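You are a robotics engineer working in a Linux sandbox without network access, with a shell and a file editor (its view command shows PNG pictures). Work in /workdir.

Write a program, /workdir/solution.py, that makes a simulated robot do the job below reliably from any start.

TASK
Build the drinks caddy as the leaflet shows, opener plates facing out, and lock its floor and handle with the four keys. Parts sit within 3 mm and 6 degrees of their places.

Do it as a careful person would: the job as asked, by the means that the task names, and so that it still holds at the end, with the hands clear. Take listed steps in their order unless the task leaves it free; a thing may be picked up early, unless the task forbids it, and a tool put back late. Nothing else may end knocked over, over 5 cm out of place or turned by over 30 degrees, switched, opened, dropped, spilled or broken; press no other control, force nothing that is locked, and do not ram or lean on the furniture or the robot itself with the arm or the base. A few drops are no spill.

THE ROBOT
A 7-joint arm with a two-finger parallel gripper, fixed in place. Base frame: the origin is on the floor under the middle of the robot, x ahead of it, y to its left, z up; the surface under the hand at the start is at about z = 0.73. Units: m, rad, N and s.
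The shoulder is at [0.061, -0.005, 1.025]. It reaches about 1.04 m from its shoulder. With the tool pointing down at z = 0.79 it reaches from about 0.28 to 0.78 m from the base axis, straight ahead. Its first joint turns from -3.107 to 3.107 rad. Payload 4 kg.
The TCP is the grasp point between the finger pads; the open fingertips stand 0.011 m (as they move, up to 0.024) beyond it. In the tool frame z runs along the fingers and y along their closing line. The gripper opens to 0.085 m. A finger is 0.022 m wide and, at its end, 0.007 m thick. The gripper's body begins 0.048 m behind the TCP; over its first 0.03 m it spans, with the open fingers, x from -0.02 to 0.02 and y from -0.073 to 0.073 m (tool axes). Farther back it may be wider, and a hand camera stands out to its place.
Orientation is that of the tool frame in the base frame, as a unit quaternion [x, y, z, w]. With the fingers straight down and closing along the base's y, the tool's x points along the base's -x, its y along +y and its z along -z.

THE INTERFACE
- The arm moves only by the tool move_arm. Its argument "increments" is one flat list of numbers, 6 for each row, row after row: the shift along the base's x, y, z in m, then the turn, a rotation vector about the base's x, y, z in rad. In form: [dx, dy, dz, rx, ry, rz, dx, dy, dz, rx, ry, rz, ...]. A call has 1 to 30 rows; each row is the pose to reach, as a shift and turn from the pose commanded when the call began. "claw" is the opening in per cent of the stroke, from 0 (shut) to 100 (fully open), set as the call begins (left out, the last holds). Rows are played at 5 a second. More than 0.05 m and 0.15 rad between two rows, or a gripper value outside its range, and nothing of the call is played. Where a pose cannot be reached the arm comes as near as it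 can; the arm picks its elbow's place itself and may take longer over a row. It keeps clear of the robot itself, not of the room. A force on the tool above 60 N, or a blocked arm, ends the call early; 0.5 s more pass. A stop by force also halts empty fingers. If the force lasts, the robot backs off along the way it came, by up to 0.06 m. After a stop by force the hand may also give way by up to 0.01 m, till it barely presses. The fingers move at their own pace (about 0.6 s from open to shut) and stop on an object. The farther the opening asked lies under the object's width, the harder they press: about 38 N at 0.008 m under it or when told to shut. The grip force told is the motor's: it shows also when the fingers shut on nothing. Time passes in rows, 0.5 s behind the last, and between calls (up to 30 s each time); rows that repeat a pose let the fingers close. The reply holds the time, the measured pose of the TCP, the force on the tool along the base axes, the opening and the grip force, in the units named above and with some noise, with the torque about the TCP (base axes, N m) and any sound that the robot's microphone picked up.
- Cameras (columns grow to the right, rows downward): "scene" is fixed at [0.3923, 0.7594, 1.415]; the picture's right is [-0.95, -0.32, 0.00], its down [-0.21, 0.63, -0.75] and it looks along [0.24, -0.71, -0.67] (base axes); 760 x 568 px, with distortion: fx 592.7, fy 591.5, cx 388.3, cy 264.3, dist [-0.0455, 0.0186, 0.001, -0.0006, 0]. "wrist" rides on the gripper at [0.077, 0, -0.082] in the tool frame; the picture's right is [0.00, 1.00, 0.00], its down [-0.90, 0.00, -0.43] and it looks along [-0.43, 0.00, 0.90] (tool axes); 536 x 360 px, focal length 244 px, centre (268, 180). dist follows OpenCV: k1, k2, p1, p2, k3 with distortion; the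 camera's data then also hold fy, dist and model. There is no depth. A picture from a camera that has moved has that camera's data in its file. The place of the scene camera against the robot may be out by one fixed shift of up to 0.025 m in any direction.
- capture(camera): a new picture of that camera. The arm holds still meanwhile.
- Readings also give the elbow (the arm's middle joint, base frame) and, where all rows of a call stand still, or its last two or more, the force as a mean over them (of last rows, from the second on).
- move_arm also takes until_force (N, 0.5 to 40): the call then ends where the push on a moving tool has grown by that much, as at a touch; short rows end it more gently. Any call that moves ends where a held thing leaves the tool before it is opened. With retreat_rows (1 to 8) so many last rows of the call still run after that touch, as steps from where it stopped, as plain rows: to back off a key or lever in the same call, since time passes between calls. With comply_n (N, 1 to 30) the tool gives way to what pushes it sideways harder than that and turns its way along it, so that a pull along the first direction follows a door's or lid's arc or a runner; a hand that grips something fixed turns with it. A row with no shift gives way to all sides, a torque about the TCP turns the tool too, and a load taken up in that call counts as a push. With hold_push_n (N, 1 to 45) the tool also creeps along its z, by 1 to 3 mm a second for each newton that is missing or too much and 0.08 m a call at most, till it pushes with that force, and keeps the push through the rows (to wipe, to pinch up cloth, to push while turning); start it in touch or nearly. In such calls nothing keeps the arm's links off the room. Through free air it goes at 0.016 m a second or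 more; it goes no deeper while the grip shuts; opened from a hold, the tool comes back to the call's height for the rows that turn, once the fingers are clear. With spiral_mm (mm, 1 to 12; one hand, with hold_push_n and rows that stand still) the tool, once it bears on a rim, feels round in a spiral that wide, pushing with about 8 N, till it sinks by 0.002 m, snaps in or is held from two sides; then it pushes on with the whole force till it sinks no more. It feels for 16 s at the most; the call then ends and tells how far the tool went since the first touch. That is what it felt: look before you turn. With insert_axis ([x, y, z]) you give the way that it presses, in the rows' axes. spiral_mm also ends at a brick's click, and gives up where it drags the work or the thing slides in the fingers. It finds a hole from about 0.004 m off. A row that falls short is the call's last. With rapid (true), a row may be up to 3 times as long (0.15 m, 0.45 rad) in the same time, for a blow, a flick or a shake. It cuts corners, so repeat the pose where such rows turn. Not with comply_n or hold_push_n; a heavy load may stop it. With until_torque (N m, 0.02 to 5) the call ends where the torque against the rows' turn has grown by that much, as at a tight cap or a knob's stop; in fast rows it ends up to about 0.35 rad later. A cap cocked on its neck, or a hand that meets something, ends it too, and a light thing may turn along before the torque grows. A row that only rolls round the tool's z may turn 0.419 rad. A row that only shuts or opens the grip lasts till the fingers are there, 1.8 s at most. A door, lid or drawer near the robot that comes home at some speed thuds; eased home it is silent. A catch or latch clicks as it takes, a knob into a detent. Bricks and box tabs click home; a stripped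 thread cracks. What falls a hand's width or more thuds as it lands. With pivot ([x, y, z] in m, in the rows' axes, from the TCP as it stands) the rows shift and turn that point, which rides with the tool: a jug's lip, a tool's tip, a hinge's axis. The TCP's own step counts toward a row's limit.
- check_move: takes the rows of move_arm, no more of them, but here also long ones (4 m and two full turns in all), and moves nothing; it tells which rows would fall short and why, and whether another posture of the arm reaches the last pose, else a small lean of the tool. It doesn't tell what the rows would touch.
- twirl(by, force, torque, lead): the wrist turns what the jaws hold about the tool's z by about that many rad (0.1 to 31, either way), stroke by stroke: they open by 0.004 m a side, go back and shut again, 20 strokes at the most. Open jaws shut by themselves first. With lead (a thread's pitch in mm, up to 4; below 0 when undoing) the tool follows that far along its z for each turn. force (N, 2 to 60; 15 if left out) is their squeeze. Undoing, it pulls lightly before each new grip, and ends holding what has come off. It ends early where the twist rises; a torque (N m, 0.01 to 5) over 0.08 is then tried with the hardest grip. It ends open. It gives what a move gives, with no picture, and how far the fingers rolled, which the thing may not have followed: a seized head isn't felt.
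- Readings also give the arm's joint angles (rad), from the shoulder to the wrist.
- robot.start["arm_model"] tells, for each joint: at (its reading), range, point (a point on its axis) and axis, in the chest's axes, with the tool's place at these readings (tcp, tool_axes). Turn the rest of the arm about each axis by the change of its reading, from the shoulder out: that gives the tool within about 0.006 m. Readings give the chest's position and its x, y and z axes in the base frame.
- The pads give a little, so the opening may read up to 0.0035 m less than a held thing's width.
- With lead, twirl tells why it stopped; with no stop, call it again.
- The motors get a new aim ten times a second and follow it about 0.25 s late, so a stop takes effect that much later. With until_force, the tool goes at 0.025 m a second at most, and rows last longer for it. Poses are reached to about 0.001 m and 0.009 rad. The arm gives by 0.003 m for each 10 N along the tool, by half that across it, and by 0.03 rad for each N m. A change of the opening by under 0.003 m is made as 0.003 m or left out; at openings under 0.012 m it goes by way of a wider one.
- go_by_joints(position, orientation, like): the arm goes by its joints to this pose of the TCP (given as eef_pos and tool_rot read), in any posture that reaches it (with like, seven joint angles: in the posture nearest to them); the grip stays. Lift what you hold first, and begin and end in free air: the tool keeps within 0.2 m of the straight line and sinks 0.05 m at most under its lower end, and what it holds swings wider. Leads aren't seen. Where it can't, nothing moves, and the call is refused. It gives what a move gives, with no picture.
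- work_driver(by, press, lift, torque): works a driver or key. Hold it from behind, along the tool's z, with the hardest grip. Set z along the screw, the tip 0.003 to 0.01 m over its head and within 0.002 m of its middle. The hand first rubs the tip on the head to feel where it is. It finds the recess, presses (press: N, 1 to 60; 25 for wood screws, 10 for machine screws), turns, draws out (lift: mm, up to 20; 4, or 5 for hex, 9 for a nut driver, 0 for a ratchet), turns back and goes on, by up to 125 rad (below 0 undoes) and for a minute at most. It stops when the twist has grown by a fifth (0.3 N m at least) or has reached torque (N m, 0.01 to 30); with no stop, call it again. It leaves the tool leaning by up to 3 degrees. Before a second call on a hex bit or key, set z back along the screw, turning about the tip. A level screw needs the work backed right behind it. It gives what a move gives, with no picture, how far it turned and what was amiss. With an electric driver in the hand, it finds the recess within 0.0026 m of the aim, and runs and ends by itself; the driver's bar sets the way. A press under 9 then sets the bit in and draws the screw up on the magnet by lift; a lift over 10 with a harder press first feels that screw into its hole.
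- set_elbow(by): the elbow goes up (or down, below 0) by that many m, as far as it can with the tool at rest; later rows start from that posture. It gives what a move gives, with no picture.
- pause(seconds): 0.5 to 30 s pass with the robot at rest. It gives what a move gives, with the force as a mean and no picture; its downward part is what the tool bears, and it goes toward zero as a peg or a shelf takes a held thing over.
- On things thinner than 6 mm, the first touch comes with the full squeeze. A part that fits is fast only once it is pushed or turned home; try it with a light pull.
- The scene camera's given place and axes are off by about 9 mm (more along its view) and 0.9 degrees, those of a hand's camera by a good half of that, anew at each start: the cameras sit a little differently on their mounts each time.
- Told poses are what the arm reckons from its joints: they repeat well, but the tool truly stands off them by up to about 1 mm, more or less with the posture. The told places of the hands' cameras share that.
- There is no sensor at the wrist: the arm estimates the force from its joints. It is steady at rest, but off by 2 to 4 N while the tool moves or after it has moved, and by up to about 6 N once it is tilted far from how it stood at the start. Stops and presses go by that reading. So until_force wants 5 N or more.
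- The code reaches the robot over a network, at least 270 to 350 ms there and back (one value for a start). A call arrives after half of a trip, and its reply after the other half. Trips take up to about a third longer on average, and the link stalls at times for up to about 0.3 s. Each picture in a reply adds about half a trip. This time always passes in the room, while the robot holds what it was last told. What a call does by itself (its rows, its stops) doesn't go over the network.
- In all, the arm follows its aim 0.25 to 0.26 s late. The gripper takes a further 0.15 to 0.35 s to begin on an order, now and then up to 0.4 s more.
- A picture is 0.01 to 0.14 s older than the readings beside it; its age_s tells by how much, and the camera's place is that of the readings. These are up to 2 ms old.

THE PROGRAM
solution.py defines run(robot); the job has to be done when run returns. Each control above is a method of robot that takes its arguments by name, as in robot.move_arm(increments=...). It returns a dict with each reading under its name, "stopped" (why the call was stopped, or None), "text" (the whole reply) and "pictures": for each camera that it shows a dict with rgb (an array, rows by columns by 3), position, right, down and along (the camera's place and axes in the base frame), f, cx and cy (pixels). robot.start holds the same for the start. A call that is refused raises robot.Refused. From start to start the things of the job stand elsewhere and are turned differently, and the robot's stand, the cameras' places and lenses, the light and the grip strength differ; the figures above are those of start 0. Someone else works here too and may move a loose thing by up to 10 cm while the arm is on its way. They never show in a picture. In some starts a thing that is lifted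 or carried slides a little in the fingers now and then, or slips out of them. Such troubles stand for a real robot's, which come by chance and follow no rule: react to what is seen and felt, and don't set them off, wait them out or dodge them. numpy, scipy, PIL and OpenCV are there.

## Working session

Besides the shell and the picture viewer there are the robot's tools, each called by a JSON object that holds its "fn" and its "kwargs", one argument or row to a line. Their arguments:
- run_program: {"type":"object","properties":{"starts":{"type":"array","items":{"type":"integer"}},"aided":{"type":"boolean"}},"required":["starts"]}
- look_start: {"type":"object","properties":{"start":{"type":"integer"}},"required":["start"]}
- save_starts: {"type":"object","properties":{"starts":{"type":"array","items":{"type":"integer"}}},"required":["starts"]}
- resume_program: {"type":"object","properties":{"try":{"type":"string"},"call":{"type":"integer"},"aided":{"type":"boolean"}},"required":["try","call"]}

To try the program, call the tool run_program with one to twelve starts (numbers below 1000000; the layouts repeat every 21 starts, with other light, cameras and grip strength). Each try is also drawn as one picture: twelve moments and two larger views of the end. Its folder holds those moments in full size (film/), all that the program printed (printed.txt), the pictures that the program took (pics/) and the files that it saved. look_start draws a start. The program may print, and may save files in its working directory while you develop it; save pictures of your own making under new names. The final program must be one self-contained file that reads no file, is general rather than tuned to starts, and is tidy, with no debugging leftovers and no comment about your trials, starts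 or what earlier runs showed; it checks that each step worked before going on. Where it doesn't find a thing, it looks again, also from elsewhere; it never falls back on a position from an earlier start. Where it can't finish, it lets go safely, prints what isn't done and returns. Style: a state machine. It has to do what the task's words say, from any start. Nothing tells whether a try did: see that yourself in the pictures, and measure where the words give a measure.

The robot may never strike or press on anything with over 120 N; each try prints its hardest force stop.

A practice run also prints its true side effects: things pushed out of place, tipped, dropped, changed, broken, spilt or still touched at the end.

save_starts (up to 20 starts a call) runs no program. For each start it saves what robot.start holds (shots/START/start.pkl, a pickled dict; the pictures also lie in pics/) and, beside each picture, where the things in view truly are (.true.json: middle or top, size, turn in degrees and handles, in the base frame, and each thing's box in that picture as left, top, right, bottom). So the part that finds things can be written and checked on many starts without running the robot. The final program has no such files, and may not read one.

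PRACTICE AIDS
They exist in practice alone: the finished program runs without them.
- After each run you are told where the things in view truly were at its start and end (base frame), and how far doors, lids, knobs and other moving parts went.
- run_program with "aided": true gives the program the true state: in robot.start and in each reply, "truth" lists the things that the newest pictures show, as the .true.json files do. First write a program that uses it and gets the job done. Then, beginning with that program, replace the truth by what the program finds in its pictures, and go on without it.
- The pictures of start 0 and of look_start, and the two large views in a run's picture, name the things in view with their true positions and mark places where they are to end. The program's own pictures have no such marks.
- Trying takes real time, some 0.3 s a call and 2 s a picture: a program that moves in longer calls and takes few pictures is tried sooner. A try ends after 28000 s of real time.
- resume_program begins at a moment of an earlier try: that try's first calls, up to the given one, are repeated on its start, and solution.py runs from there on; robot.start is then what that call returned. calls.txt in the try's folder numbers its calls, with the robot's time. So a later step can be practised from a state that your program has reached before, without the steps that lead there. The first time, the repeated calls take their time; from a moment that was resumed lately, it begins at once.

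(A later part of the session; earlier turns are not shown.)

```bash
cd /workdir && python build.py && wc -l src/*.py && cat build.py && cat src/a_geometry.py
```

```text
2229 lines
   371 src/a_geometry.py
   255 src/b_vision.py
   210 src/c_arm.py
   386 src/d_plan.py
   290 src/e_find.py
   626 src/f_job.py
  2138 total
"""python build.py [final] [resume RUN PIC [done=N]] [extra.py ...]"""
import glob,sys,re,pickle,base64
s=''.join(open(f).read() for f in sorted(glob.glob('/workdir/src/*.py')))
if 'final' not in sys.argv:
    body=s[s.index('# ------------------------------------------------------------ states'):s.index('\ndef run(')]
    s+='\nSTATES=%r\n'%re.findall(r'    def (\w+)\(self\)',body)+open('/workdir/dev/debug.py').read()
    if 'resume' in sys.argv:
        i=sys.argv.index('resume'); x=pickle.load(open(f'/workdir/runs/{sys.argv[i+1]}/log.pkl','rb'))[int(sys.argv[i+2])]
        d=dict(things=[(k,p.tolist(),b) for k,p,b in x.get('after') or x['things']],mount=x['mount'].tolist(),zoom=float(x['zoom']),part=x['part'],seat=x['seat'],state=x['state'])
        s+=f'RESUME={d!r}\n'+open('/workdir/dev/resume.py').read(); print('picture was call',x['call'],x['state'],x['seat'])
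    for a in sys.argv[1:]:
        if a.endswith('.py'): s+=open(a).read()
open('/workdir/solution.py','w').write(s); compile(s,'solution.py','exec'); print(s.count('\n'),'lines')
from contextlib import suppress
from copy import copy
from functools import lru_cache, partial

import cv2
import numpy as np
from scipy.ndimage import gaussian_filter1d
from scipy.spatial import ConvexHull
from scipy.spatial.transform import Rotation

MM = 0.001
DEG = np.pi / 180
TABLE = 0.73


# ---------------------------------------------------------------- poses

def turn(vector):
    return Rotation.from_rotvec(vector).as_matrix()


def pose(position=(0, 0, 0), rotation=None):
    out = np.eye(4)
    out[:3, 3] = position
    if rotation is not None:
        out[:3, :3] = rotation
    return out


def shift(x=0.0, y=0.0, z=0.0):
    """A translation given in millimetres."""
    return pose((x * MM, y * MM, z * MM))


def spin(x=0.0, y=0.0, z=0.0):
    """A rotation vector given in degrees."""
    return pose(rotation=turn(np.array([x, y, z]) * DEG))


def on_table(x, y, yaw):
    return pose((x, y, TABLE), turn([0, 0, yaw]))


def inv(a):
    return pose(-a[:3, :3].T @ a[:3, 3], a[:3, :3].T)


def apply(a, points):
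    return np.asarray(points) @ a[:3, :3].T + a[:3, 3]


def from_step(step):
    return pose(step[:3], turn(step[3:6]))


def to_step(a):
    return np.r_[a[:3, 3], Rotation.from_matrix(a[:3, :3]).as_rotvec()]


def step_between(a, b):
    """Shift and turn, in base axes, that lead from pose a to pose b."""
    return np.r_[b[:3, 3] - a[:3, 3], Rotation.from_matrix(b[:3, :3] @ a[:3, :3].T).as_rotvec()]


def stepped(a, step):
    return pose(a[:3, 3] + step[:3], turn(step[3:]) @ a[:3, :3])


def apart(a, b):
    """Distance in millimetres and angle in degrees between two poses."""
    step = step_between(a, b)
    return np.linalg.norm(step[:3]) / MM, np.linalg.norm(step[3:]) / DEG


def heading(a):
    return np.arctan2(a[1, 0], a[0, 0])


def levelled(a, height=TABLE):
    """The upright pose at a given height that is nearest to a."""
    return pose((a[0, 3], a[1, 3], height), turn([0, 0, heading(a)]))


def wrap(angle):
    return (angle + np.pi) % (2 * np.pi) - np.pi


def between(a, b, length, angle):
    """Evenly spaced poses after a, up to and including b."""
    step = step_between(a, b)
    count = int(np.ceil(max(np.linalg.norm(step[:3]) / length, np.linalg.norm(step[3:]) / angle, 1)))
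    return [stepped(a, step * (k + 1) / count) for k in range(count)]


# ---------------------------------------------------------------- shapes

def rectangle(u0, u1, v0, v1):
    return [(u0, v0), (u1, v0), (u1, v1), (u0, v1)]


def mirrored(half):
    """A whole outline from its right half, which is listed from bottom to top."""
    return list(half) + [(-u, v) for u, v in half[::-1]]


class Shape:
    """Convex solids for hiding and collisions, and the edges that a camera can see.

    Outlines are in millimetres, counter-clockwise in the two axes that follow `axis`."""

    def __init__(self):
        self.solids, self.edges = [], []

    @staticmethod
    def _lift(axis, flat, height):
        return np.roll(np.r_[height, flat], axis)

    def solid(self, axis, outline, low, high, spacing=7.0):
        ring = cv2.convexHull(np.array(outline, np.float32))[:, 0].astype(float)
        up = self._lift(axis, (0, 0), 1.0)
        planes, points = [np.r_[up, high * MM], np.r_[-up, -low * MM]], []
        for a, b in zip(ring, np.roll(ring, -1, 0)):
            normal = np.array([b[1] - a[1], a[0] - b[0]]) / np.linalg.norm(b - a)
            planes.append(np.r_[self._lift(axis, normal, 0), normal @ a * MM])
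            for p, q in (((a, low), (b, low)), ((a, high), (b, high)), ((a, low), (a, high))):
                p, q = self._lift(axis, *p), self._lift(axis, *q)
                points.append(np.linspace(p, q, int(np.linalg.norm(q - p) / spacing) + 2) * MM)
        self.solids.append((np.array(planes), np.vstack(points)))
        return self

    def edge(self, a, b, face, other):
        self.edges.append((np.array(a) * MM, np.array(b) * MM, face, other))
        return self

    def rim(self, axis, outline, low, high, faces=(-1, 1), corners=True):
        """The edges of an extruded outline; a clockwise outline is a hole."""
        ring = np.array(outline, float)
        up = self._lift(axis, (0, 0), 1.0)
        runs = np.roll(ring, -1, 0) - ring
        normals = [self._lift(axis, np.array([r[1], -r[0]]) / np.linalg.norm(r), 0) for r in runs]
        for k, a in enumerate(ring):
            for face in faces:
                level = high if face > 0 else low
                self.edge(self._lift(axis, a, level), self._lift(axis, a + runs[k], level), face * up, normals[k])
            bend = np.cross(normals[k - 1], normals[k]) @ up
            if corners and bend > 0.25:
                self.edge(self._lift(axis, a, low), self._lift(axis, a, high), normals[k - 1], normals[k])
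        return self

    def hole(self, axis, outline, low, high):
        return self.rim(axis, outline[::-1], low, high, corners=False)

    def block(self, axis, outline, low, high):
        return self.solid(axis, outline, low, high).rim(axis, outline, low, high)


def floor_shape():
    """Origin on the table under the middle; x runs along the tenons."""
    shape = Shape().solid(2, rectangle(-68, 68, -80, 80), 12, 24).solid(2, rectangle(-112, 112, -25, 25), 12, 24)
    shape.solid(2, rectangle(-62, 62, -76, 76), 0, 12)
    shape.rim(2, mirrored([(68, -80), (68, -25), (112, -25), (112, 25), (68, 25), (68, 80)]), 12, 24)
    for x in (-92.5, 92.5):
        shape.hole(2, rectangle(x - 6.1, x + 6.1, -6.1, 6.1), 12, 24)
    return shape


def end_shape():
    """Origin in the middle of the foot; the opener plate faces +x, the grooves -x."""
    peak = [(64, 100), (28, 201), (20, 212)]
    shape = Shape().solid(0, rectangle(-80, 80, 0, 100), -9, 9).solid(0, mirrored(peak), -9, 9)
    shape.solid(0, rectangle(-17, 17, 116, 150), 9, 11.5)
    shape.rim(0, mirrored([(80, 0), (80, 100)] + peak), -9, 9)
    shape.hole(0, rectangle(-13.7, 13.7, 172.3, 191.7), -9, 9)
    return shape


def board_shape(thickness, half):
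    """A standing board: x across its faces, y along it, origin in the middle of its foot."""
    length, height = np.max(half, 0)
    shape = Shape().solid(0, rectangle(-length, length, 0, height), -thickness / 2, thickness / 2)
    return shape.rim(0, mirrored(half), -thickness / 2, thickness / 2)


def handle_shape():
    shape = Shape().block(2, rectangle(-112, 112, -13, 13), 0, 18)
    for x in (-92.5, 92.5):
        shape.hole(2, rectangle(x - 6.1, x + 6.1, -6.1, 6.1), 0, 18)
    return shape


def key_shape():
    """Origin at the tip of the shank; the head is long in y."""
    shape = Shape().solid(0, rectangle(-14, 14, 22, 42), -5.5, 5.5, 4).solid(0, rectangle(-5.5, 5.5, 0, 22), -5.5, 5.5, 4)
    shape.rim(0, rectangle(-14, 14, 22, 42), -5.5, 5.5)
    for x in (-1, 1):
        for y in (-1, 1):
            shape.edge((5.5 * x, 5.5 * y, 2), (5.5 * x, 5.5 * y, 22), np.array([x, 0, 0]), np.array([0, y, 0]))
    return shape


def key_block_shape():
    shape = Shape().block(2, rectangle(-88, 88, -18, 18), 0, 24)
    for x in (-66, -22, 22, 66):
        shape.hole(2, rectangle(x - 6.3, x + 6.3, -6.3, 6.3), 0, 24)
    return shape


def leaflet_shape():
    """Origin in the middle of the lower edge; the sheet leans back toward +x."""
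    shape = Shape().solid(1, [(0, 0), (265, 186), (0, 193)], -210, 210, 12)
    face, back = np.array([-0.819, 0, 0.574]), np.array([0.819, 0, -0.574])
    corners = [(0, -210, 0), (0, 210, 0), (186, 210, 265), (186, -210, 265)]
    for a, b in zip(corners, corners[1:] + corners[:1]):
        shape.edge(a, b, face, back)
    return shape


SHAPES = {
    "floor": floor_shape(),
    "end": end_shape(),
    "side": board_shape(8, [(75, 0), (75, 72), (3.5, 72), (3.5, 48)]),
    "cross divider": board_shape(6, [(67.5, 0), (67.5, 24), (76.5, 24), (76.5, 0), (84, 0), (84, 48), (3.5, 48), (3.5, 24)]),
    "short divider": board_shape(6, [(3.5, 24), (3.5, 0), (67, 0), (67, 48)]),
    "handle": handle_shape(),
    "key": key_shape(),
    "rack": Shape().block(2, rectangle(-73.5, 73.5, -55, 55), 0, 26),
    "key block": key_block_shape(),
    "leaflet": leaflet_shape(),
}
RACK_SLOTS = {"end": shift(-52, 0, 8), "side": shift(4, 0, 8), "divider": shift(56, 0, 8)}


def resting(kind, *turns):
    """The poses in which a part rests on the table, over the origin: upright, then after each of some turns."""
    points = np.vstack([points for _, points in SHAPES[kind].solids])
    poses = [np.eye(4)]
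    for turned in turns:
        low, high = apply(turned, points).min(0), apply(turned, points).max(0)
        poses.append(pose(-np.r_[(low + high)[:2] / 2, low[2]]) @ turned)
    return poses


BOARDS = ("side", "cross divider", "short divider")
RESTS = {kind: resting(kind) for kind in SHAPES}
RESTS.update({kind: resting(kind, spin(x=90), spin(y=90)) for kind in BOARDS})
RESTS.update({"handle": resting("handle", spin(y=90), spin(x=90)), "key": resting("key", spin(x=90), spin(y=90), spin(x=180))})
HALF_TURN = spin(z=180)


def flips(kind):
    """The turns that leave a part the same."""
    return [np.eye(4)] + [HALF_TURN] * (kind not in ("end", "floor"))


def nearest_rest(thing):
    """The number of the rest that a thing is nearest to, and that rest's pose."""
    rests = [(k, rest @ flip) for k, rest in enumerate(RESTS[thing.kind]) for flip in flips(thing.kind)]
    return max(rests, key=lambda rest: rest[1][2, :3] @ thing.place[2, :3])


def settled(thing):
    """The pose in which a thing comes to rest on the table."""
    rest = nearest_rest(thing)[1]
    return levelled(thing.place @ inv(rest)) @ rest


class Thing:
    def __init__(self, kind, place, shape=None):
        self.kind, self.place, self.shape = kind, place, shape or SHAPES[kind]
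        self.parkings = 0


class Solids:
    """The convex solids of several things, gathered in one frame."""

    def __init__(self, things):
        self.planes, self.points = [], []
        for thing in things:
            for planes, points in thing.shape.solids:
                normals = planes[:, :3] @ thing.place[:3, :3].T
                self.planes.append(np.c_[normals, planes[:, 3] + normals @ thing.place[:3, 3]])
                self.points.append(apply(thing.place, points))
        self.cloud = np.vstack(self.points + [np.zeros((0, 3))])
        self.low = np.array([p.min(0) for p in self.points]).reshape(-1, 3)
        self.high = np.array([p.max(0) for p in self.points]).reshape(-1, 3)

    def hide(self, points, eye, grow):
        """Which points lie behind a solid, seen from the eye."""
        if not self.planes or not len(points):
            return np.zeros(len(points), bool)
        planes = np.vstack(self.planes)
        first = np.cumsum([0] + [len(p) for p in self.planes[:-1]])
        height = points @ planes[:, :3].T - planes[:, 3] - grow
        slope = (eye - points) @ planes[:, :3].T
        slope[np.abs(slope) < 1e-9] = 1e-9
        cross = -height / slope
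        enter = np.maximum.reduceat(np.where(slope < 0, cross, 0), first, 1)
        leave = np.minimum.reduceat(np.where(slope > 0, cross, 1), first, 1)
        return (np.maximum(enter, 0) < np.minimum(leave, 1)).any(1)

    def gap(self, other, place, reach=0.02):
        """The least distance, up to `reach`, to another set of solids that stands at `place`."""
        best = reach
        if not self.planes:
            return best
        middle = apply(place, (other.low + other.high) / 2)
        half = (other.high - other.low) / 2 @ np.abs(place[:3, :3]).T
        spread = np.maximum(self.low[:, None] - (middle + half), (middle - half) - self.high[:, None]).max(2)
        back = inv(place)
        for i, k in zip(*np.nonzero(spread < reach)):
            if spread[i, k] < best:
                for planes, points in ((self.planes[i], apply(place, other.points[k])),
                                       (other.planes[k], apply(back, self.points[i]))):
                    best = min(best, (points @ planes[:, :3].T - planes[:, 3]).max(1).min())
        return best


# ---------------------------------------------------------------- the hand

FULL_OPENING = 85.2
OCTAGON = np.array([(np.cos(a), np.sin(a)) for a in (np.arange(8) + 0.5) * np.pi / 4]) * 1.08
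CAMERA_MOUNT = pose((0.0769, 0, -0.0803), turn([0, -25.5 * DEG, 0]) @ turn([0, 0, np.pi / 2]))


def finger_swing(opening):
    """How far the finger links are swung in, and how far the tips stand beyond the TCP (mm)."""
    out = 37 - (FULL_OPENING - opening) / 2
    return np.arcsin(37 / 57.5) - np.arcsin(out / 57.5), np.sqrt(57.5 ** 2 - out ** 2) - 33


def finger_shape(opening):
    swing, tip = finger_swing(opening)
    half = opening / 2
    knuckle = (30.6 + 31.5 * np.cos(swing) + 4.1 * np.sin(swing), -83.5 + 31.5 * np.sin(swing) - 4.1 * np.cos(swing))
    shape = Shape()
    for side in (-1, 1):
        def sided(outline):
            return np.array(outline) * (side, 1)

        def links(pivots):
            return sided(np.vstack([np.array(p) + 6.3 * OCTAGON for p in pivots]))

        shape.solid(0, sided(rectangle(half, half + 7, tip - 38, tip)), -11, 11, 4)
        shape.solid(0, sided(rectangle(half + 6, half + 14, tip - 38, tip - 8)), -11, 11, 5)
        shape.solid(0, links([(half + 7.5, tip - 42), (half + 25.5, tip - 46), knuckle, (30.6, -83.5)]), -14, 14)
        shape.solid(0, links([(half + 7.5, tip - 44.5), (13.2, -77.5)]), -19.5, 19.5)
    shape.solid(0, [(-22, -63), (22, -63), (40, -82), (40, -100), (-40, -100), (-40, -82)], -20, 20)
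    for side in (-1, 1):
        inner, ahead, back = np.array([0, -side, 0]), np.array([0, 0, 1]), np.array([-1, 0, 0])
        shape.edge((-10, side * half, tip), (10, side * half, tip), inner, ahead)
        shape.edge((-11, side * half, tip - 2), (-11, side * half, tip - 30), inner, back)
        shape.edge((11, side * (half + 0.5), tip), (11, side * (half + 6), tip), -back, ahead)
    return shape


def hand_shape(opening):
    shape = finger_shape(opening)
    shape.solid(2, 39 * OCTAGON, -190, -96, 10).solid(2, 48 * OCTAGON, -350, -190, 20)
    shape.solid(2, rectangle(-55, -33, -18, 18), -124, -83)
    shape.solid(1, [(-90, 63), (-80, 90), (-108, 102), (-135, 40), (-124, 38)], -16, 16)
    shape.solid(2, rectangle(35, 80, -49, 49), -168, -135, 10)
    return shape


def grasp(point, toward, tilt, roll=0.0, opening=28.0):
    """The tool's pose over an upright part, with the middle of the fingertips at `point` (mm).

    The camera stands toward the bearing `toward`; `tilt` swings the fingertips to the camera's
    side and `roll` swings them along the closing line (all in degrees)."""
    return (shift(*point) @ spin(z=toward) @ spin(y=-tilt) @ spin(x=180 + roll)
            @ shift(z=-finger_swing(opening)[1]))
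```

```bash
cd /workdir && cat src/b_vision.py src/c_arm.py
```

```text
# ---------------------------------------------------------------- pictures and edge fitting

class Lens:
    """Corrections to the hand camera's told pose and focal length."""

    def __init__(self):
        self.mount, self.zoom = np.eye(4), 1.0


class View:
    """One picture of the hand camera; the fingers and any `held` things (in the tool's frame) hide a part of it."""

    def __init__(self, picture, opening, lens, held=()):
        self.rgb = picture["rgb"].astype(np.float32)
        axes = np.c_[picture["right"], picture["down"], picture["along"]]
        self.told = pose(picture["position"], Rotation.from_matrix(axes).as_matrix())
        self.tool = self.told @ inv(CAMERA_MOUNT)
        self.focal, self.centre = picture["f"], np.array([picture["cx"], picture["cy"]])
        self.hand = Thing("hand", self.tool, finger_shape(opening))
        self.blinds = Solids([self.hand] + [Thing(t.kind, self.tool @ t.place) for t in held])
        self.lens = lens

    @property
    def camera(self):
        return self.told @ self.lens.mount

    def project(self, points):
        local = apply(inv(self.camera), points)
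        return local[:, :2] / np.maximum(local[:, 2:], 1e-3) * self.focal * self.lens.zoom + self.centre

    def inside(self, pixels, border=3):
        size = np.array(self.rgb.shape[1::-1])
        return ((pixels > border) & (pixels < size - 1 - border)).all(1)

    def sees(self, points, others=None):
        eye = self.camera[:3, 3]
        seen = self.inside(self.project(points))
        seen[seen] = ~self.blinds.hide(points[seen], eye, 1.2 * MM)
        if others is not None:
            seen[seen] = ~others.hide(points[seen], eye, -0.4 * MM)
        return seen

    def read(self, pixels, image=None):
        """The picture's values at a two-dimensional array of pixel positions."""
        pixels = pixels.astype(np.float32)
        return cv2.remap(self.rgb if image is None else image, pixels[..., 0], pixels[..., 1],
                         cv2.INTER_LINEAR, borderMode=cv2.BORDER_REPLICATE)


class Samples:
    """Points on the visible edges of some things, with the picture's contrast across each."""

    STEP, GAMMA = 0.5, 2.4

    def __init__(self, view, things, others, reach, spacing=3.0):
        self.view, self.reach = view, reach
        play = (0.3 if len(things) > 1 else 0.1) * MM
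        eye = view.camera[:3, 3]
        points, runs, labels = [np.zeros((0, 3))], [np.zeros((0, 3))], [np.zeros(0, int)]
        for thing in things:
            local_eye = apply(inv(thing.place), eye)
            for a, b, face, other in thing.shape.edges:
                if max(face @ (local_eye - a), other @ (local_eye - a)) <= 0:
                    continue
                ends = apply(thing.place, [a, b])
                length = min(np.linalg.norm(np.subtract(*view.project(ends))), 400)
                if length > 4:
                    along = np.linspace(1.8 / length, 1 - 1.8 / length, max(int(length / spacing), 1))
                    points.append(ends[0] + along[:, None] * (ends[1] - ends[0]))
                    runs.append(np.tile((b - a) @ thing.place[:3, :3].T / np.linalg.norm(b - a), (len(along), 1)))
                    labels.append(np.full(len(along), len(labels)))
        points, runs, labels = np.vstack(points), np.vstack(runs), np.concatenate(labels)
        if things[0].kind == "hand":
            seen = view.inside(view.project(points))
        else:
            seen = view.sees(points, Solids(things))
            seen[seen] = ~others.hide(points[seen], eye, 0.2 * MM)
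        self.points, labels = points[seen], labels[seen]
        self.count = len(self.points)
        if not self.count:
            return
        self.pixels = view.project(self.points)
        tangent = view.project(self.points + runs[seen] * MM) - self.pixels
        tangent /= np.linalg.norm(tangent, axis=1, keepdims=True)
        self.normal = tangent[:, ::-1] * (1, -1)
        self.weight = 1 / np.maximum(np.bincount(labels)[labels] / 6, 1) / self._crowding(tangent, labels)
        self.play = play * view.focal / np.linalg.norm(self.points - eye, axis=1)
        self._scan(tangent)

    def _crowding(self, tangent, labels):
        """Parallel edges that lie close together in the picture disturb each other."""
        offset = self.pixels[None] - self.pixels[:, None]
        across = np.abs((offset * self.normal[:, None]).sum(2))
        along = np.abs((offset * tangent[:, None]).sum(2))
        near = (across < 2.8) & (along < 3) & (labels[None] != labels[:, None]) & (np.abs(tangent @ tangent.T) > 0.9)
        return np.where(near.any(1), 6.0, 1.0)

    def _scan(self, tangent):
        self.offsets = np.arange(-self.reach - 3, self.reach + 3.01, self.STEP)
        line = self.pixels[:, None] + self.offsets[None, :, None] * self.normal[:, None]
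        colour = sum(self.view.read(line + k * tangent[:, None]) for k in (-1.2, 0, 1.2)) / 3
        level = gaussian_filter1d(colour.mean(2), 2 / self.STEP, axis=1, mode="nearest")
        self.contrast = self._steepness(colour) / (level + 40)
        sharp = self._steepness(255 * (colour / 255) ** self.GAMMA)
        left, middle, right = sharp[:, :-2], sharp[:, 1:-1], sharp[:, 2:]
        peak = (middle > left) & (middle >= right) & (self.contrast[:, 1:-1] > 0.022)
        self.peak_at = self.offsets[1:-1] + self.STEP * 0.5 * (left - right) / np.minimum(left - 2 * middle + right, -1e-6)
        self.peak_size = np.where(peak, np.minimum(self.contrast[:, 1:-1] / 0.09, 1.0), 0)

    def _steepness(self, colour):
        slope = gaussian_filter1d(colour, 0.7 / self.STEP, axis=1, order=1, mode="nearest") / self.STEP
        return np.linalg.norm(2 * slope - slope.mean(2, keepdims=True), axis=2) / np.sqrt(3)

    def camera_motion(self):
        """Pixels of movement across the edges for a movement of the points in the camera's frame."""
        local = apply(inv(self.view.camera), self.points)
        scale = self.view.focal / local[:, 2:]
        return local, np.c_[self.normal, -(self.normal * local[:, :2]).sum(1) / local[:, 2]] * scale

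    def motion(self, frame):
        """The same for a step (shift and turn) of the things in the axes of `frame`."""
        gradient = self.camera_motion()[1] @ self.view.camera[:3, :3].T @ frame[:3, :3]
        return np.c_[gradient, np.cross(apply(inv(frame), self.points), gradient)]

    def lens_motion(self):
        """The same for a step of the camera on its mount and a change of its focal length."""
        local, gradient = self.camera_motion()
        return np.c_[-gradient, -np.cross(local, gradient), ((self.pixels - self.view.centre) * self.normal).sum(1)]

    def match(self, predicted, width):
        """For each sample the edge nearest to its predicted offset, and the trust in it."""
        trust = self.peak_size * np.exp(-0.5 * (self.peak_at - predicted[:, None]) ** 2 / (width ** 2 + self.play[:, None] ** 2))
        best = trust.argmax(1)
        rows = np.arange(self.count)
        return self.peak_at[rows, best], trust[rows, best]

    def votes(self, motion, steps):
        """How well each of many steps lays the samples on edges."""
        support = np.minimum(self.contrast / 0.09, 1.0)
        support = support - 0.5 * gaussian_filter1d(support, 2.5 / self.STEP, axis=1, mode="nearest")
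        index = np.rint((motion @ steps.T - self.offsets[0]) / self.STEP).astype(int)
        index = np.clip(index, 0, len(self.offsets) - 1)
        return np.sqrt(self.weight) @ np.take_along_axis(support, index, 1)


def solve(groups, motions, prior, start, widths):
    """Robust least squares for a step that lays the samples on the picture's edges.

    `prior` holds the step's standard deviations, `start` the part of it already taken."""
    step = np.zeros(len(prior))
    for width in widths:
        normal = np.diag(1 / prior ** 2)
        right = -start / prior ** 2
        for group, motion in zip(groups, motions):
            found, trust = group.match(motion @ step, width)
            weighted = motion.T * (trust * group.weight / (0.25 ** 2 + 4 * group.play ** 2))
            normal = normal + weighted @ motion
            right = right + weighted @ found
        step = np.linalg.solve(normal, right)
    return step


class Fit:
    """Lays a rigid group of things on the edges in some pictures, beginning from the step `seed`.

    `prior` gives how far the group may be off, in the axes of `frame` (mm and degrees);
    `search` maps up to three of these six freedoms to a range that is tried throughout."""

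    UNIT = np.array([MM] * 3 + [DEG] * 3)

    def __init__(self, views, things, others, frame, prior, search=None, seed=(0,) * 6):
        self.views, self.things, self.others, self.frame = views, things, others, frame
        self.score, self.count, self.move = 0.0, 0, np.eye(4)
        self._advance(np.array(seed) * self.UNIT)
        if search:
            self._search(search)
        taken = np.zeros(6)
        for widths in ((1.5, 1.2, 1.0), (0.9, 0.7, 0.6, 0.6)):
            groups = self._sample(3)
            if not groups:
                return
            motions = [g.motion(self.move @ frame) for g in groups]
            step = solve(groups, motions, np.array(prior) * self.UNIT, taken, widths)
            taken += step
            self._advance(step)
        hits = [g.match(m @ step, 0.8)[1] > 0.2 for g, m in zip(groups, motions)]
        weights = np.sqrt(np.concatenate([g.weight for g in groups]))
        self.count = len(weights)
        self.score = weights @ np.concatenate(hits) / (weights.sum() + 1)

    @property
    def offset(self):
        """The whole step in millimetres and degrees."""
        return to_step(inv(self.frame) @ self.move @ self.frame) / self.UNIT

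    def moved(self):
        return [Thing(t.kind, from_step(to_step(self.move @ t.place)), t.shape) for t in self.things]

    def adopt(self):
        """Moves things that stand on the table to their new places, at the heights they had."""
        for thing, moved in zip(self.things, self.moved()):
            step = step_between(thing.place, moved.place) * (1, 1, 0, 0, 0, 1)
            thing.place = from_step(to_step(stepped(thing.place, step)))

    def _advance(self, step):
        self.move = self.move @ self.frame @ from_step(step) @ inv(self.frame)

    def _sample(self, reach, spacing=3.0):
        groups = [Samples(view, self.moved(), self.others, reach, spacing) for view in self.views]
        return [g for g in groups if g.count]

    def _search(self, search):
        groups, frame = self._sample(1, 5.0), self.move @ self.frame
        if not groups:
            return
        speed = np.percentile(np.abs(np.vstack([g.motion(frame) for g in groups])), 90, axis=0) * self.UNIT
        spans = {axis: span * speed[axis] for axis, span in search.items()}
        lines = [np.linspace(-span, span, 2 * int(np.clip(np.ceil(spans[axis]), 1, 12)) + 1) * self.UNIT[axis]
                 for axis, span in search.items()]
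        steps = np.zeros((np.prod([len(line) for line in lines]), 6))
        steps[:, list(search)] = np.stack(np.meshgrid(*lines), -1).reshape(-1, len(lines))
        groups = self._sample(int(min(sum(spans.values()), 45)) + 1, 5.0)
        self._advance(steps[sum(g.votes(g.motion(frame), steps) for g in groups).argmax()])


def fit_on_table(views, things, others, seeds=((0,) * 6,)):
    """The best fit of things that can only have slid and turned on the table."""
    frame, others = levelled(things[0].place), Solids(others)
    prior = [4, 4, 0.1 if things[0].kind == "key" else 0.5, 0.03, 0.03, 3]
    fits = [Fit(views, things, others, frame, prior, search, seed) for seed in seeds for search in (None, {0: 6, 1: 6, 5: 4})]
    return max(fits, key=lambda fit: fit.score - 0.04 * (fit is not fits[0]))


def calibrate(views, floor, others):
    """Corrects the views' lens and the floor's place together; returns the share of edges met."""
    prior = np.r_[np.array([5, 5, 9, 1, 1, 1]) * Fit.UNIT, 0.005, np.array([30, 30, 0.15, 0.05, 0.05, 10]) * Fit.UNIT]
    lens, others = views[0].lens, Solids(others)
    total = np.r_[to_step(lens.mount), lens.zoom - 1, np.zeros(6)]
    for reach, widths in ((12, (6, 5, 4, 3)), (6, (3, 2, 1.5)), (3, (1.2, 0.8)), (3, (0.7, 0.6, 0.6))):
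        groups = [g for g in (Samples(view, [floor], others, reach) for view in views) if g.count]
        motions = [np.c_[g.lens_motion(), g.motion(floor.place)] for g in groups]
        step = solve(groups, motions, prior, total, widths)
        total += step
        floor.place = floor.place @ from_step(step[7:])
        lens.mount, lens.zoom = from_step(total[:6]), 1 + total[6]
    floor.place = levelled(floor.place)
    return np.mean(np.concatenate([g.match(m @ step, 0.8)[1] > 0.2 for g, m in zip(groups, motions)]))


def centre_fingers(views):
    """Shifts the lens sideways so that the fingers are seen where they are."""
    fits = [Fit([view], [view.hand], None, view.tool, [0.01, 3, 0.01, 0.01, 0.01, 0.01], {1: 3}) for view in views]
    views[0].lens.mount = shift(-np.median([fit.offset[1] for fit in fits])) @ views[0].lens.mount


# ---------------------------------------------------------------- reach and free space

SHOULDER = np.array([0.061, 0.0, 1.025])
UPPER_ARM, FOREARM, WRIST, STRETCH = 0.4207, 0.3144, 0.3095, 0.727
DOWN = np.diag([1.0, -1.0, -1.0])


class Trouble(Exception):
    """A step did not go as planned."""


def raised(place, height):
    return shift(z=height) @ place


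def wrist_offset(tool):
    return tool[:3, 3] - WRIST * tool[:3, 2] - SHOULDER


def attitude(tool):
    """The tool's lean from straight down, the bearing of the wrist, and the camera's bearing from that."""
    axis = np.cross([0, 0, -1], tool[:3, 2])
    lean = axis * np.arccos(np.clip(-tool[2, 2], -1, 1)) / max(np.linalg.norm(axis), 1e-9)
    offset = wrist_offset(tool)
    bearing = np.arctan2(offset[1], offset[0])
    return lean, bearing, wrap(heading(turn(-lean) @ tool[:3, :3]) - bearing)


def reach_margin(tool):
    """How far a pose lies inside what the arm reaches with its elbow up, in millimetres or degrees."""
    offset = wrist_offset(tool)
    span = np.linalg.norm(offset)
    margin = min(STRETCH - span, span - 0.26) / MM
    if margin < 0:
        return margin
    along = offset / span
    up = np.array([0, 0, 1]) - along[2] * along
    foot = (UPPER_ARM ** 2 - FOREARM ** 2 + span ** 2) / (2 * span)
    elbow = foot * along + np.sqrt(UPPER_ARM ** 2 - foot ** 2) * up / np.linalg.norm(up)
    bend = np.arccos((offset - elbow) @ tool[:3, 2] / FOREARM) / DEG
    return min(margin, 116 - bend, 155 - abs(attitude(tool)[2]) / DEG)


def drawn_in(tool):
    """The same pose, moved level toward the robot if that is needed to reach it."""
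    offset = wrist_offset(tool)
    level = np.linalg.norm(offset[:2])
    excess = max(level - np.sqrt(max((STRETCH - 0.008) ** 2 - offset[2] ** 2, 0.01)), 0)
    return pose(np.r_[-offset[:2] * excess / level, 0]) @ tool


def glide(a, b, length, angle):
    """Poses on the straight line from a to b; the camera never swings past the robot's side."""
    (lean_a, *twist_a), (lean_b, *twist_b) = attitude(a), attitude(b)
    start = np.r_[a[:3, 3], lean_a, sum(twist_a)]
    change = np.r_[b[:3, 3], lean_b, sum(twist_b)] - start
    count = int(np.ceil(max(np.linalg.norm(change[:3]) / length, np.linalg.norm(change[3:]) / angle, 1)))
    steps = start + change * np.arange(1, count + 1)[:, None] / count
    return [pose(s[:3], turn(s[3:6]) @ turn([0, 0, s[6]]) @ DOWN) for s in steps]


@lru_cache(maxsize=None)
def bare_hand(opening):
    return Solids([Thing("hand", np.eye(4), hand_shape(opening))])


class Space:
    """Things to keep clear of. The table and the `close` ones are placed so surely that the hand may come nearer."""

    FAR, TRUST = 15.0, 4.0

    def __init__(self, things, close=()):
        self.far = Solids([t for t in things if t not in close])
        self.close = Solids(close)

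    def gap(self, body, place):
        height = (np.min(body.cloud @ place[2, :3]) + place[2, 3] - TABLE) / MM
        return min(self.far.gap(body, place, self.FAR * MM) / MM,
                   self.close.gap(body, place, self.FAR * MM) / MM + self.TRUST,
                   np.interp(height, (-100, 0, 1.2, 10, 20), (-100, 0, 10, 12, 20)))

    def sweep(self, body, places, least=-np.inf):
        """The smallest gap (mm) of a body on straight lines through some places."""
        smallest = self.gap(body, places[0])
        for a, b in zip(places, places[1:]):
            for place in between(a, b, 0.012, 0.08):
                if smallest < least:
                    return smallest
                smallest = min(smallest, self.gap(body, place))
        return smallest

    def route(self, bodies, start, end, sag=0):
        """The corners of a clear way from `start` to `end`: up, across and down if that can be.

        The way across leaves room for a held part to slide down by `sag` millimetres."""
        def gap(tool):
            return min(self.gap(body, tool) for body in bodies)

        def clear(a, b, need=12.0):
            return all(reach_margin(p) > -1 and gap(p) >= need for p in glide(a, b, 0.012, 0.08)[::-1])

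        leaving, arriving = (min(gap(p) - 0.7, 6.0) for p in (start, end))
        if np.linalg.norm(start[:2, 3] - end[:2, 3]) < 0.03 and clear(start, end, min(leaving, arriving)):
            return [start, end]
        for slack in sorted({sag, 0}, reverse=True):
            for level in max(start[2, 3], end[2, 3]) + np.arange(0, 0.4, 0.02):
                up, over = (drawn_in(raised(p, (level - p[2, 3]) / MM)) for p in (start, end))
                if (clear(end, over, arriving) and clear(start, up, leaving) and clear(up, over)
                        and (not slack or clear(raised(up, -slack), raised(over, -slack), 3))):
                    return [up, over, end]

        chance = np.random.default_rng(0)
        trees = [[[start]], [[end]]]
        for round_ in range(1500):
            side = round_ % 2
            path = trees[side][chance.integers(len(trees[side]))]
            step = chance.normal((0, 0, 0.04, 0, 0, 0), (0.05, 0.05, 0.04, 0.1, 0.1, 0.2)) * chance.uniform(0.3, 1.5)
            node = stepped(path[-1], step)
            if gap(node) < 12 or not clear(path[-1], node, 12.0 if len(path) > 1 else (leaving, arriving)[side]):
                continue
            trees[side].append(path + [node])
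            for other in sorted(trees[1 - side][1:], key=lambda p: len(p) * 40 + apart(p[-1], node)[0])[:2]:
                if clear(node, other[-1]):
                    corners = path + [node] + other[::-1]
                    return (corners[::-1] if side else corners)[1:]
        raise Trouble("no clear way for the arm")


# ---------------------------------------------------------------- the arm

class Arm:
    """`tool` is the measured pose and `aim` the commanded one, which is reckoned along."""

    def __init__(self, robot):
        self.robot, self.lens = robot, Lens()
        self._note(robot.start)
        self.aim = self.tool

    def _note(self, reply):
        self.tool = pose(reply["eef_pos"], Rotation.from_quat(reply["tool_rot"]).as_matrix())
        self.opening = reply["gripper_width"] / MM
        self.force = np.array(reply["contact_force"])
        self.joints, self.stopped = reply["joint angles"], reply["stopped"]

    def play(self, poses, **options):
        """Goes through the poses; returns False if something stopped the tool."""
        resting = self.force
        for first in range(0, len(poses), 30):
            batch = poses[first:first + 30]
            rows = np.concatenate([step_between(self.aim, p) for p in batch])
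            self._note(self.robot.move_arm(increments=rows.tolist(), **options))
            distance, angle = apart(self.tool, batch[-1])
            guarded = "until_force" in options
            pressing = np.linalg.norm(self.force - resting) > options.get("until_force", 15) or (guarded and distance > 6)
            if self.stopped or (not pressing and (distance > 10 or angle > 3)):
                self.aim = self.tool
                return False
            self.aim = stepped(batch[-1], (0.3 if distance < 2 else 0) * step_between(batch[-1], self.tool))
            if pressing and guarded:
                return False
        return True

    def move(self, target, pace=0.04):
        if not self.play(glide(self.aim, target, pace, 0.13)):
            raise Trouble(f"the arm did not get to its pose ({self.stopped})")

    def shifted(self, vector):
        return pose(vector) @ self.aim

    def settle(self, target, point=(0, 0, 0)):
        """Brings a point of the tool's frame exactly to where it lies at the target pose."""
        distance, angle = apart(self.tool, target)
        if distance > 5 or angle > 0.5:
            self.move(target, 0.02)
        goal = apply(target, point) - self.tool[:3, :3] @ point
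        if np.linalg.norm(goal - self.tool[:3, 3]) > 0.4 * MM:
            self.move(self.shifted(goal - self.aim[:3, 3]))

    def feel(self, direction, marks, paces, force):
        """Goes slowly past marks (mm) along a direction; returns True if the tool met something."""
        distances = [0.0]
        for mark, pace in zip(marks, paces):
            count = int(np.ceil(abs(mark - distances[-1]) / pace))
            distances += list(np.linspace(distances[-1], mark, count + 1)[1:])
        return not self.play([self.shifted(np.multiply(direction, d * MM)) for d in distances[1:]], until_force=force)

    def set_opening(self, opening):
        self._note(self.robot.move_arm(increments=[0.0] * 6, claw=float(np.clip(100 * opening / FULL_OPENING, 0, 100))))

    def is_wound(self):
        """Whether the first joint points so far from the wrist that it may run into its stop."""
        return abs(wrap(self.joints[0] - attitude(self.tool)[1])) > 1.4

    def raise_elbow(self):
        self._note(self.robot.set_elbow(by=0.4))

    def swing_to(self, target):
        """Goes by the joints into the elbow-up posture at a pose."""
        _, bearing, twist = attitude(target)
        self._note(self.robot.go_by_joints(
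            position=target[:3, 3].tolist(), orientation=Rotation.from_matrix(target[:3, :3]).as_quat().tolist(),
            like=[float(bearing), 0.6, 0.0, 1.3, 0.0, 1.1, float(twist)]))
        self.aim = self.tool

    def look(self, held=()):
        view = View(self.robot.capture(camera="wrist")["pictures"]["wrist"], self.opening, self.lens, held)
        self.tool = view.tool
        return view
```

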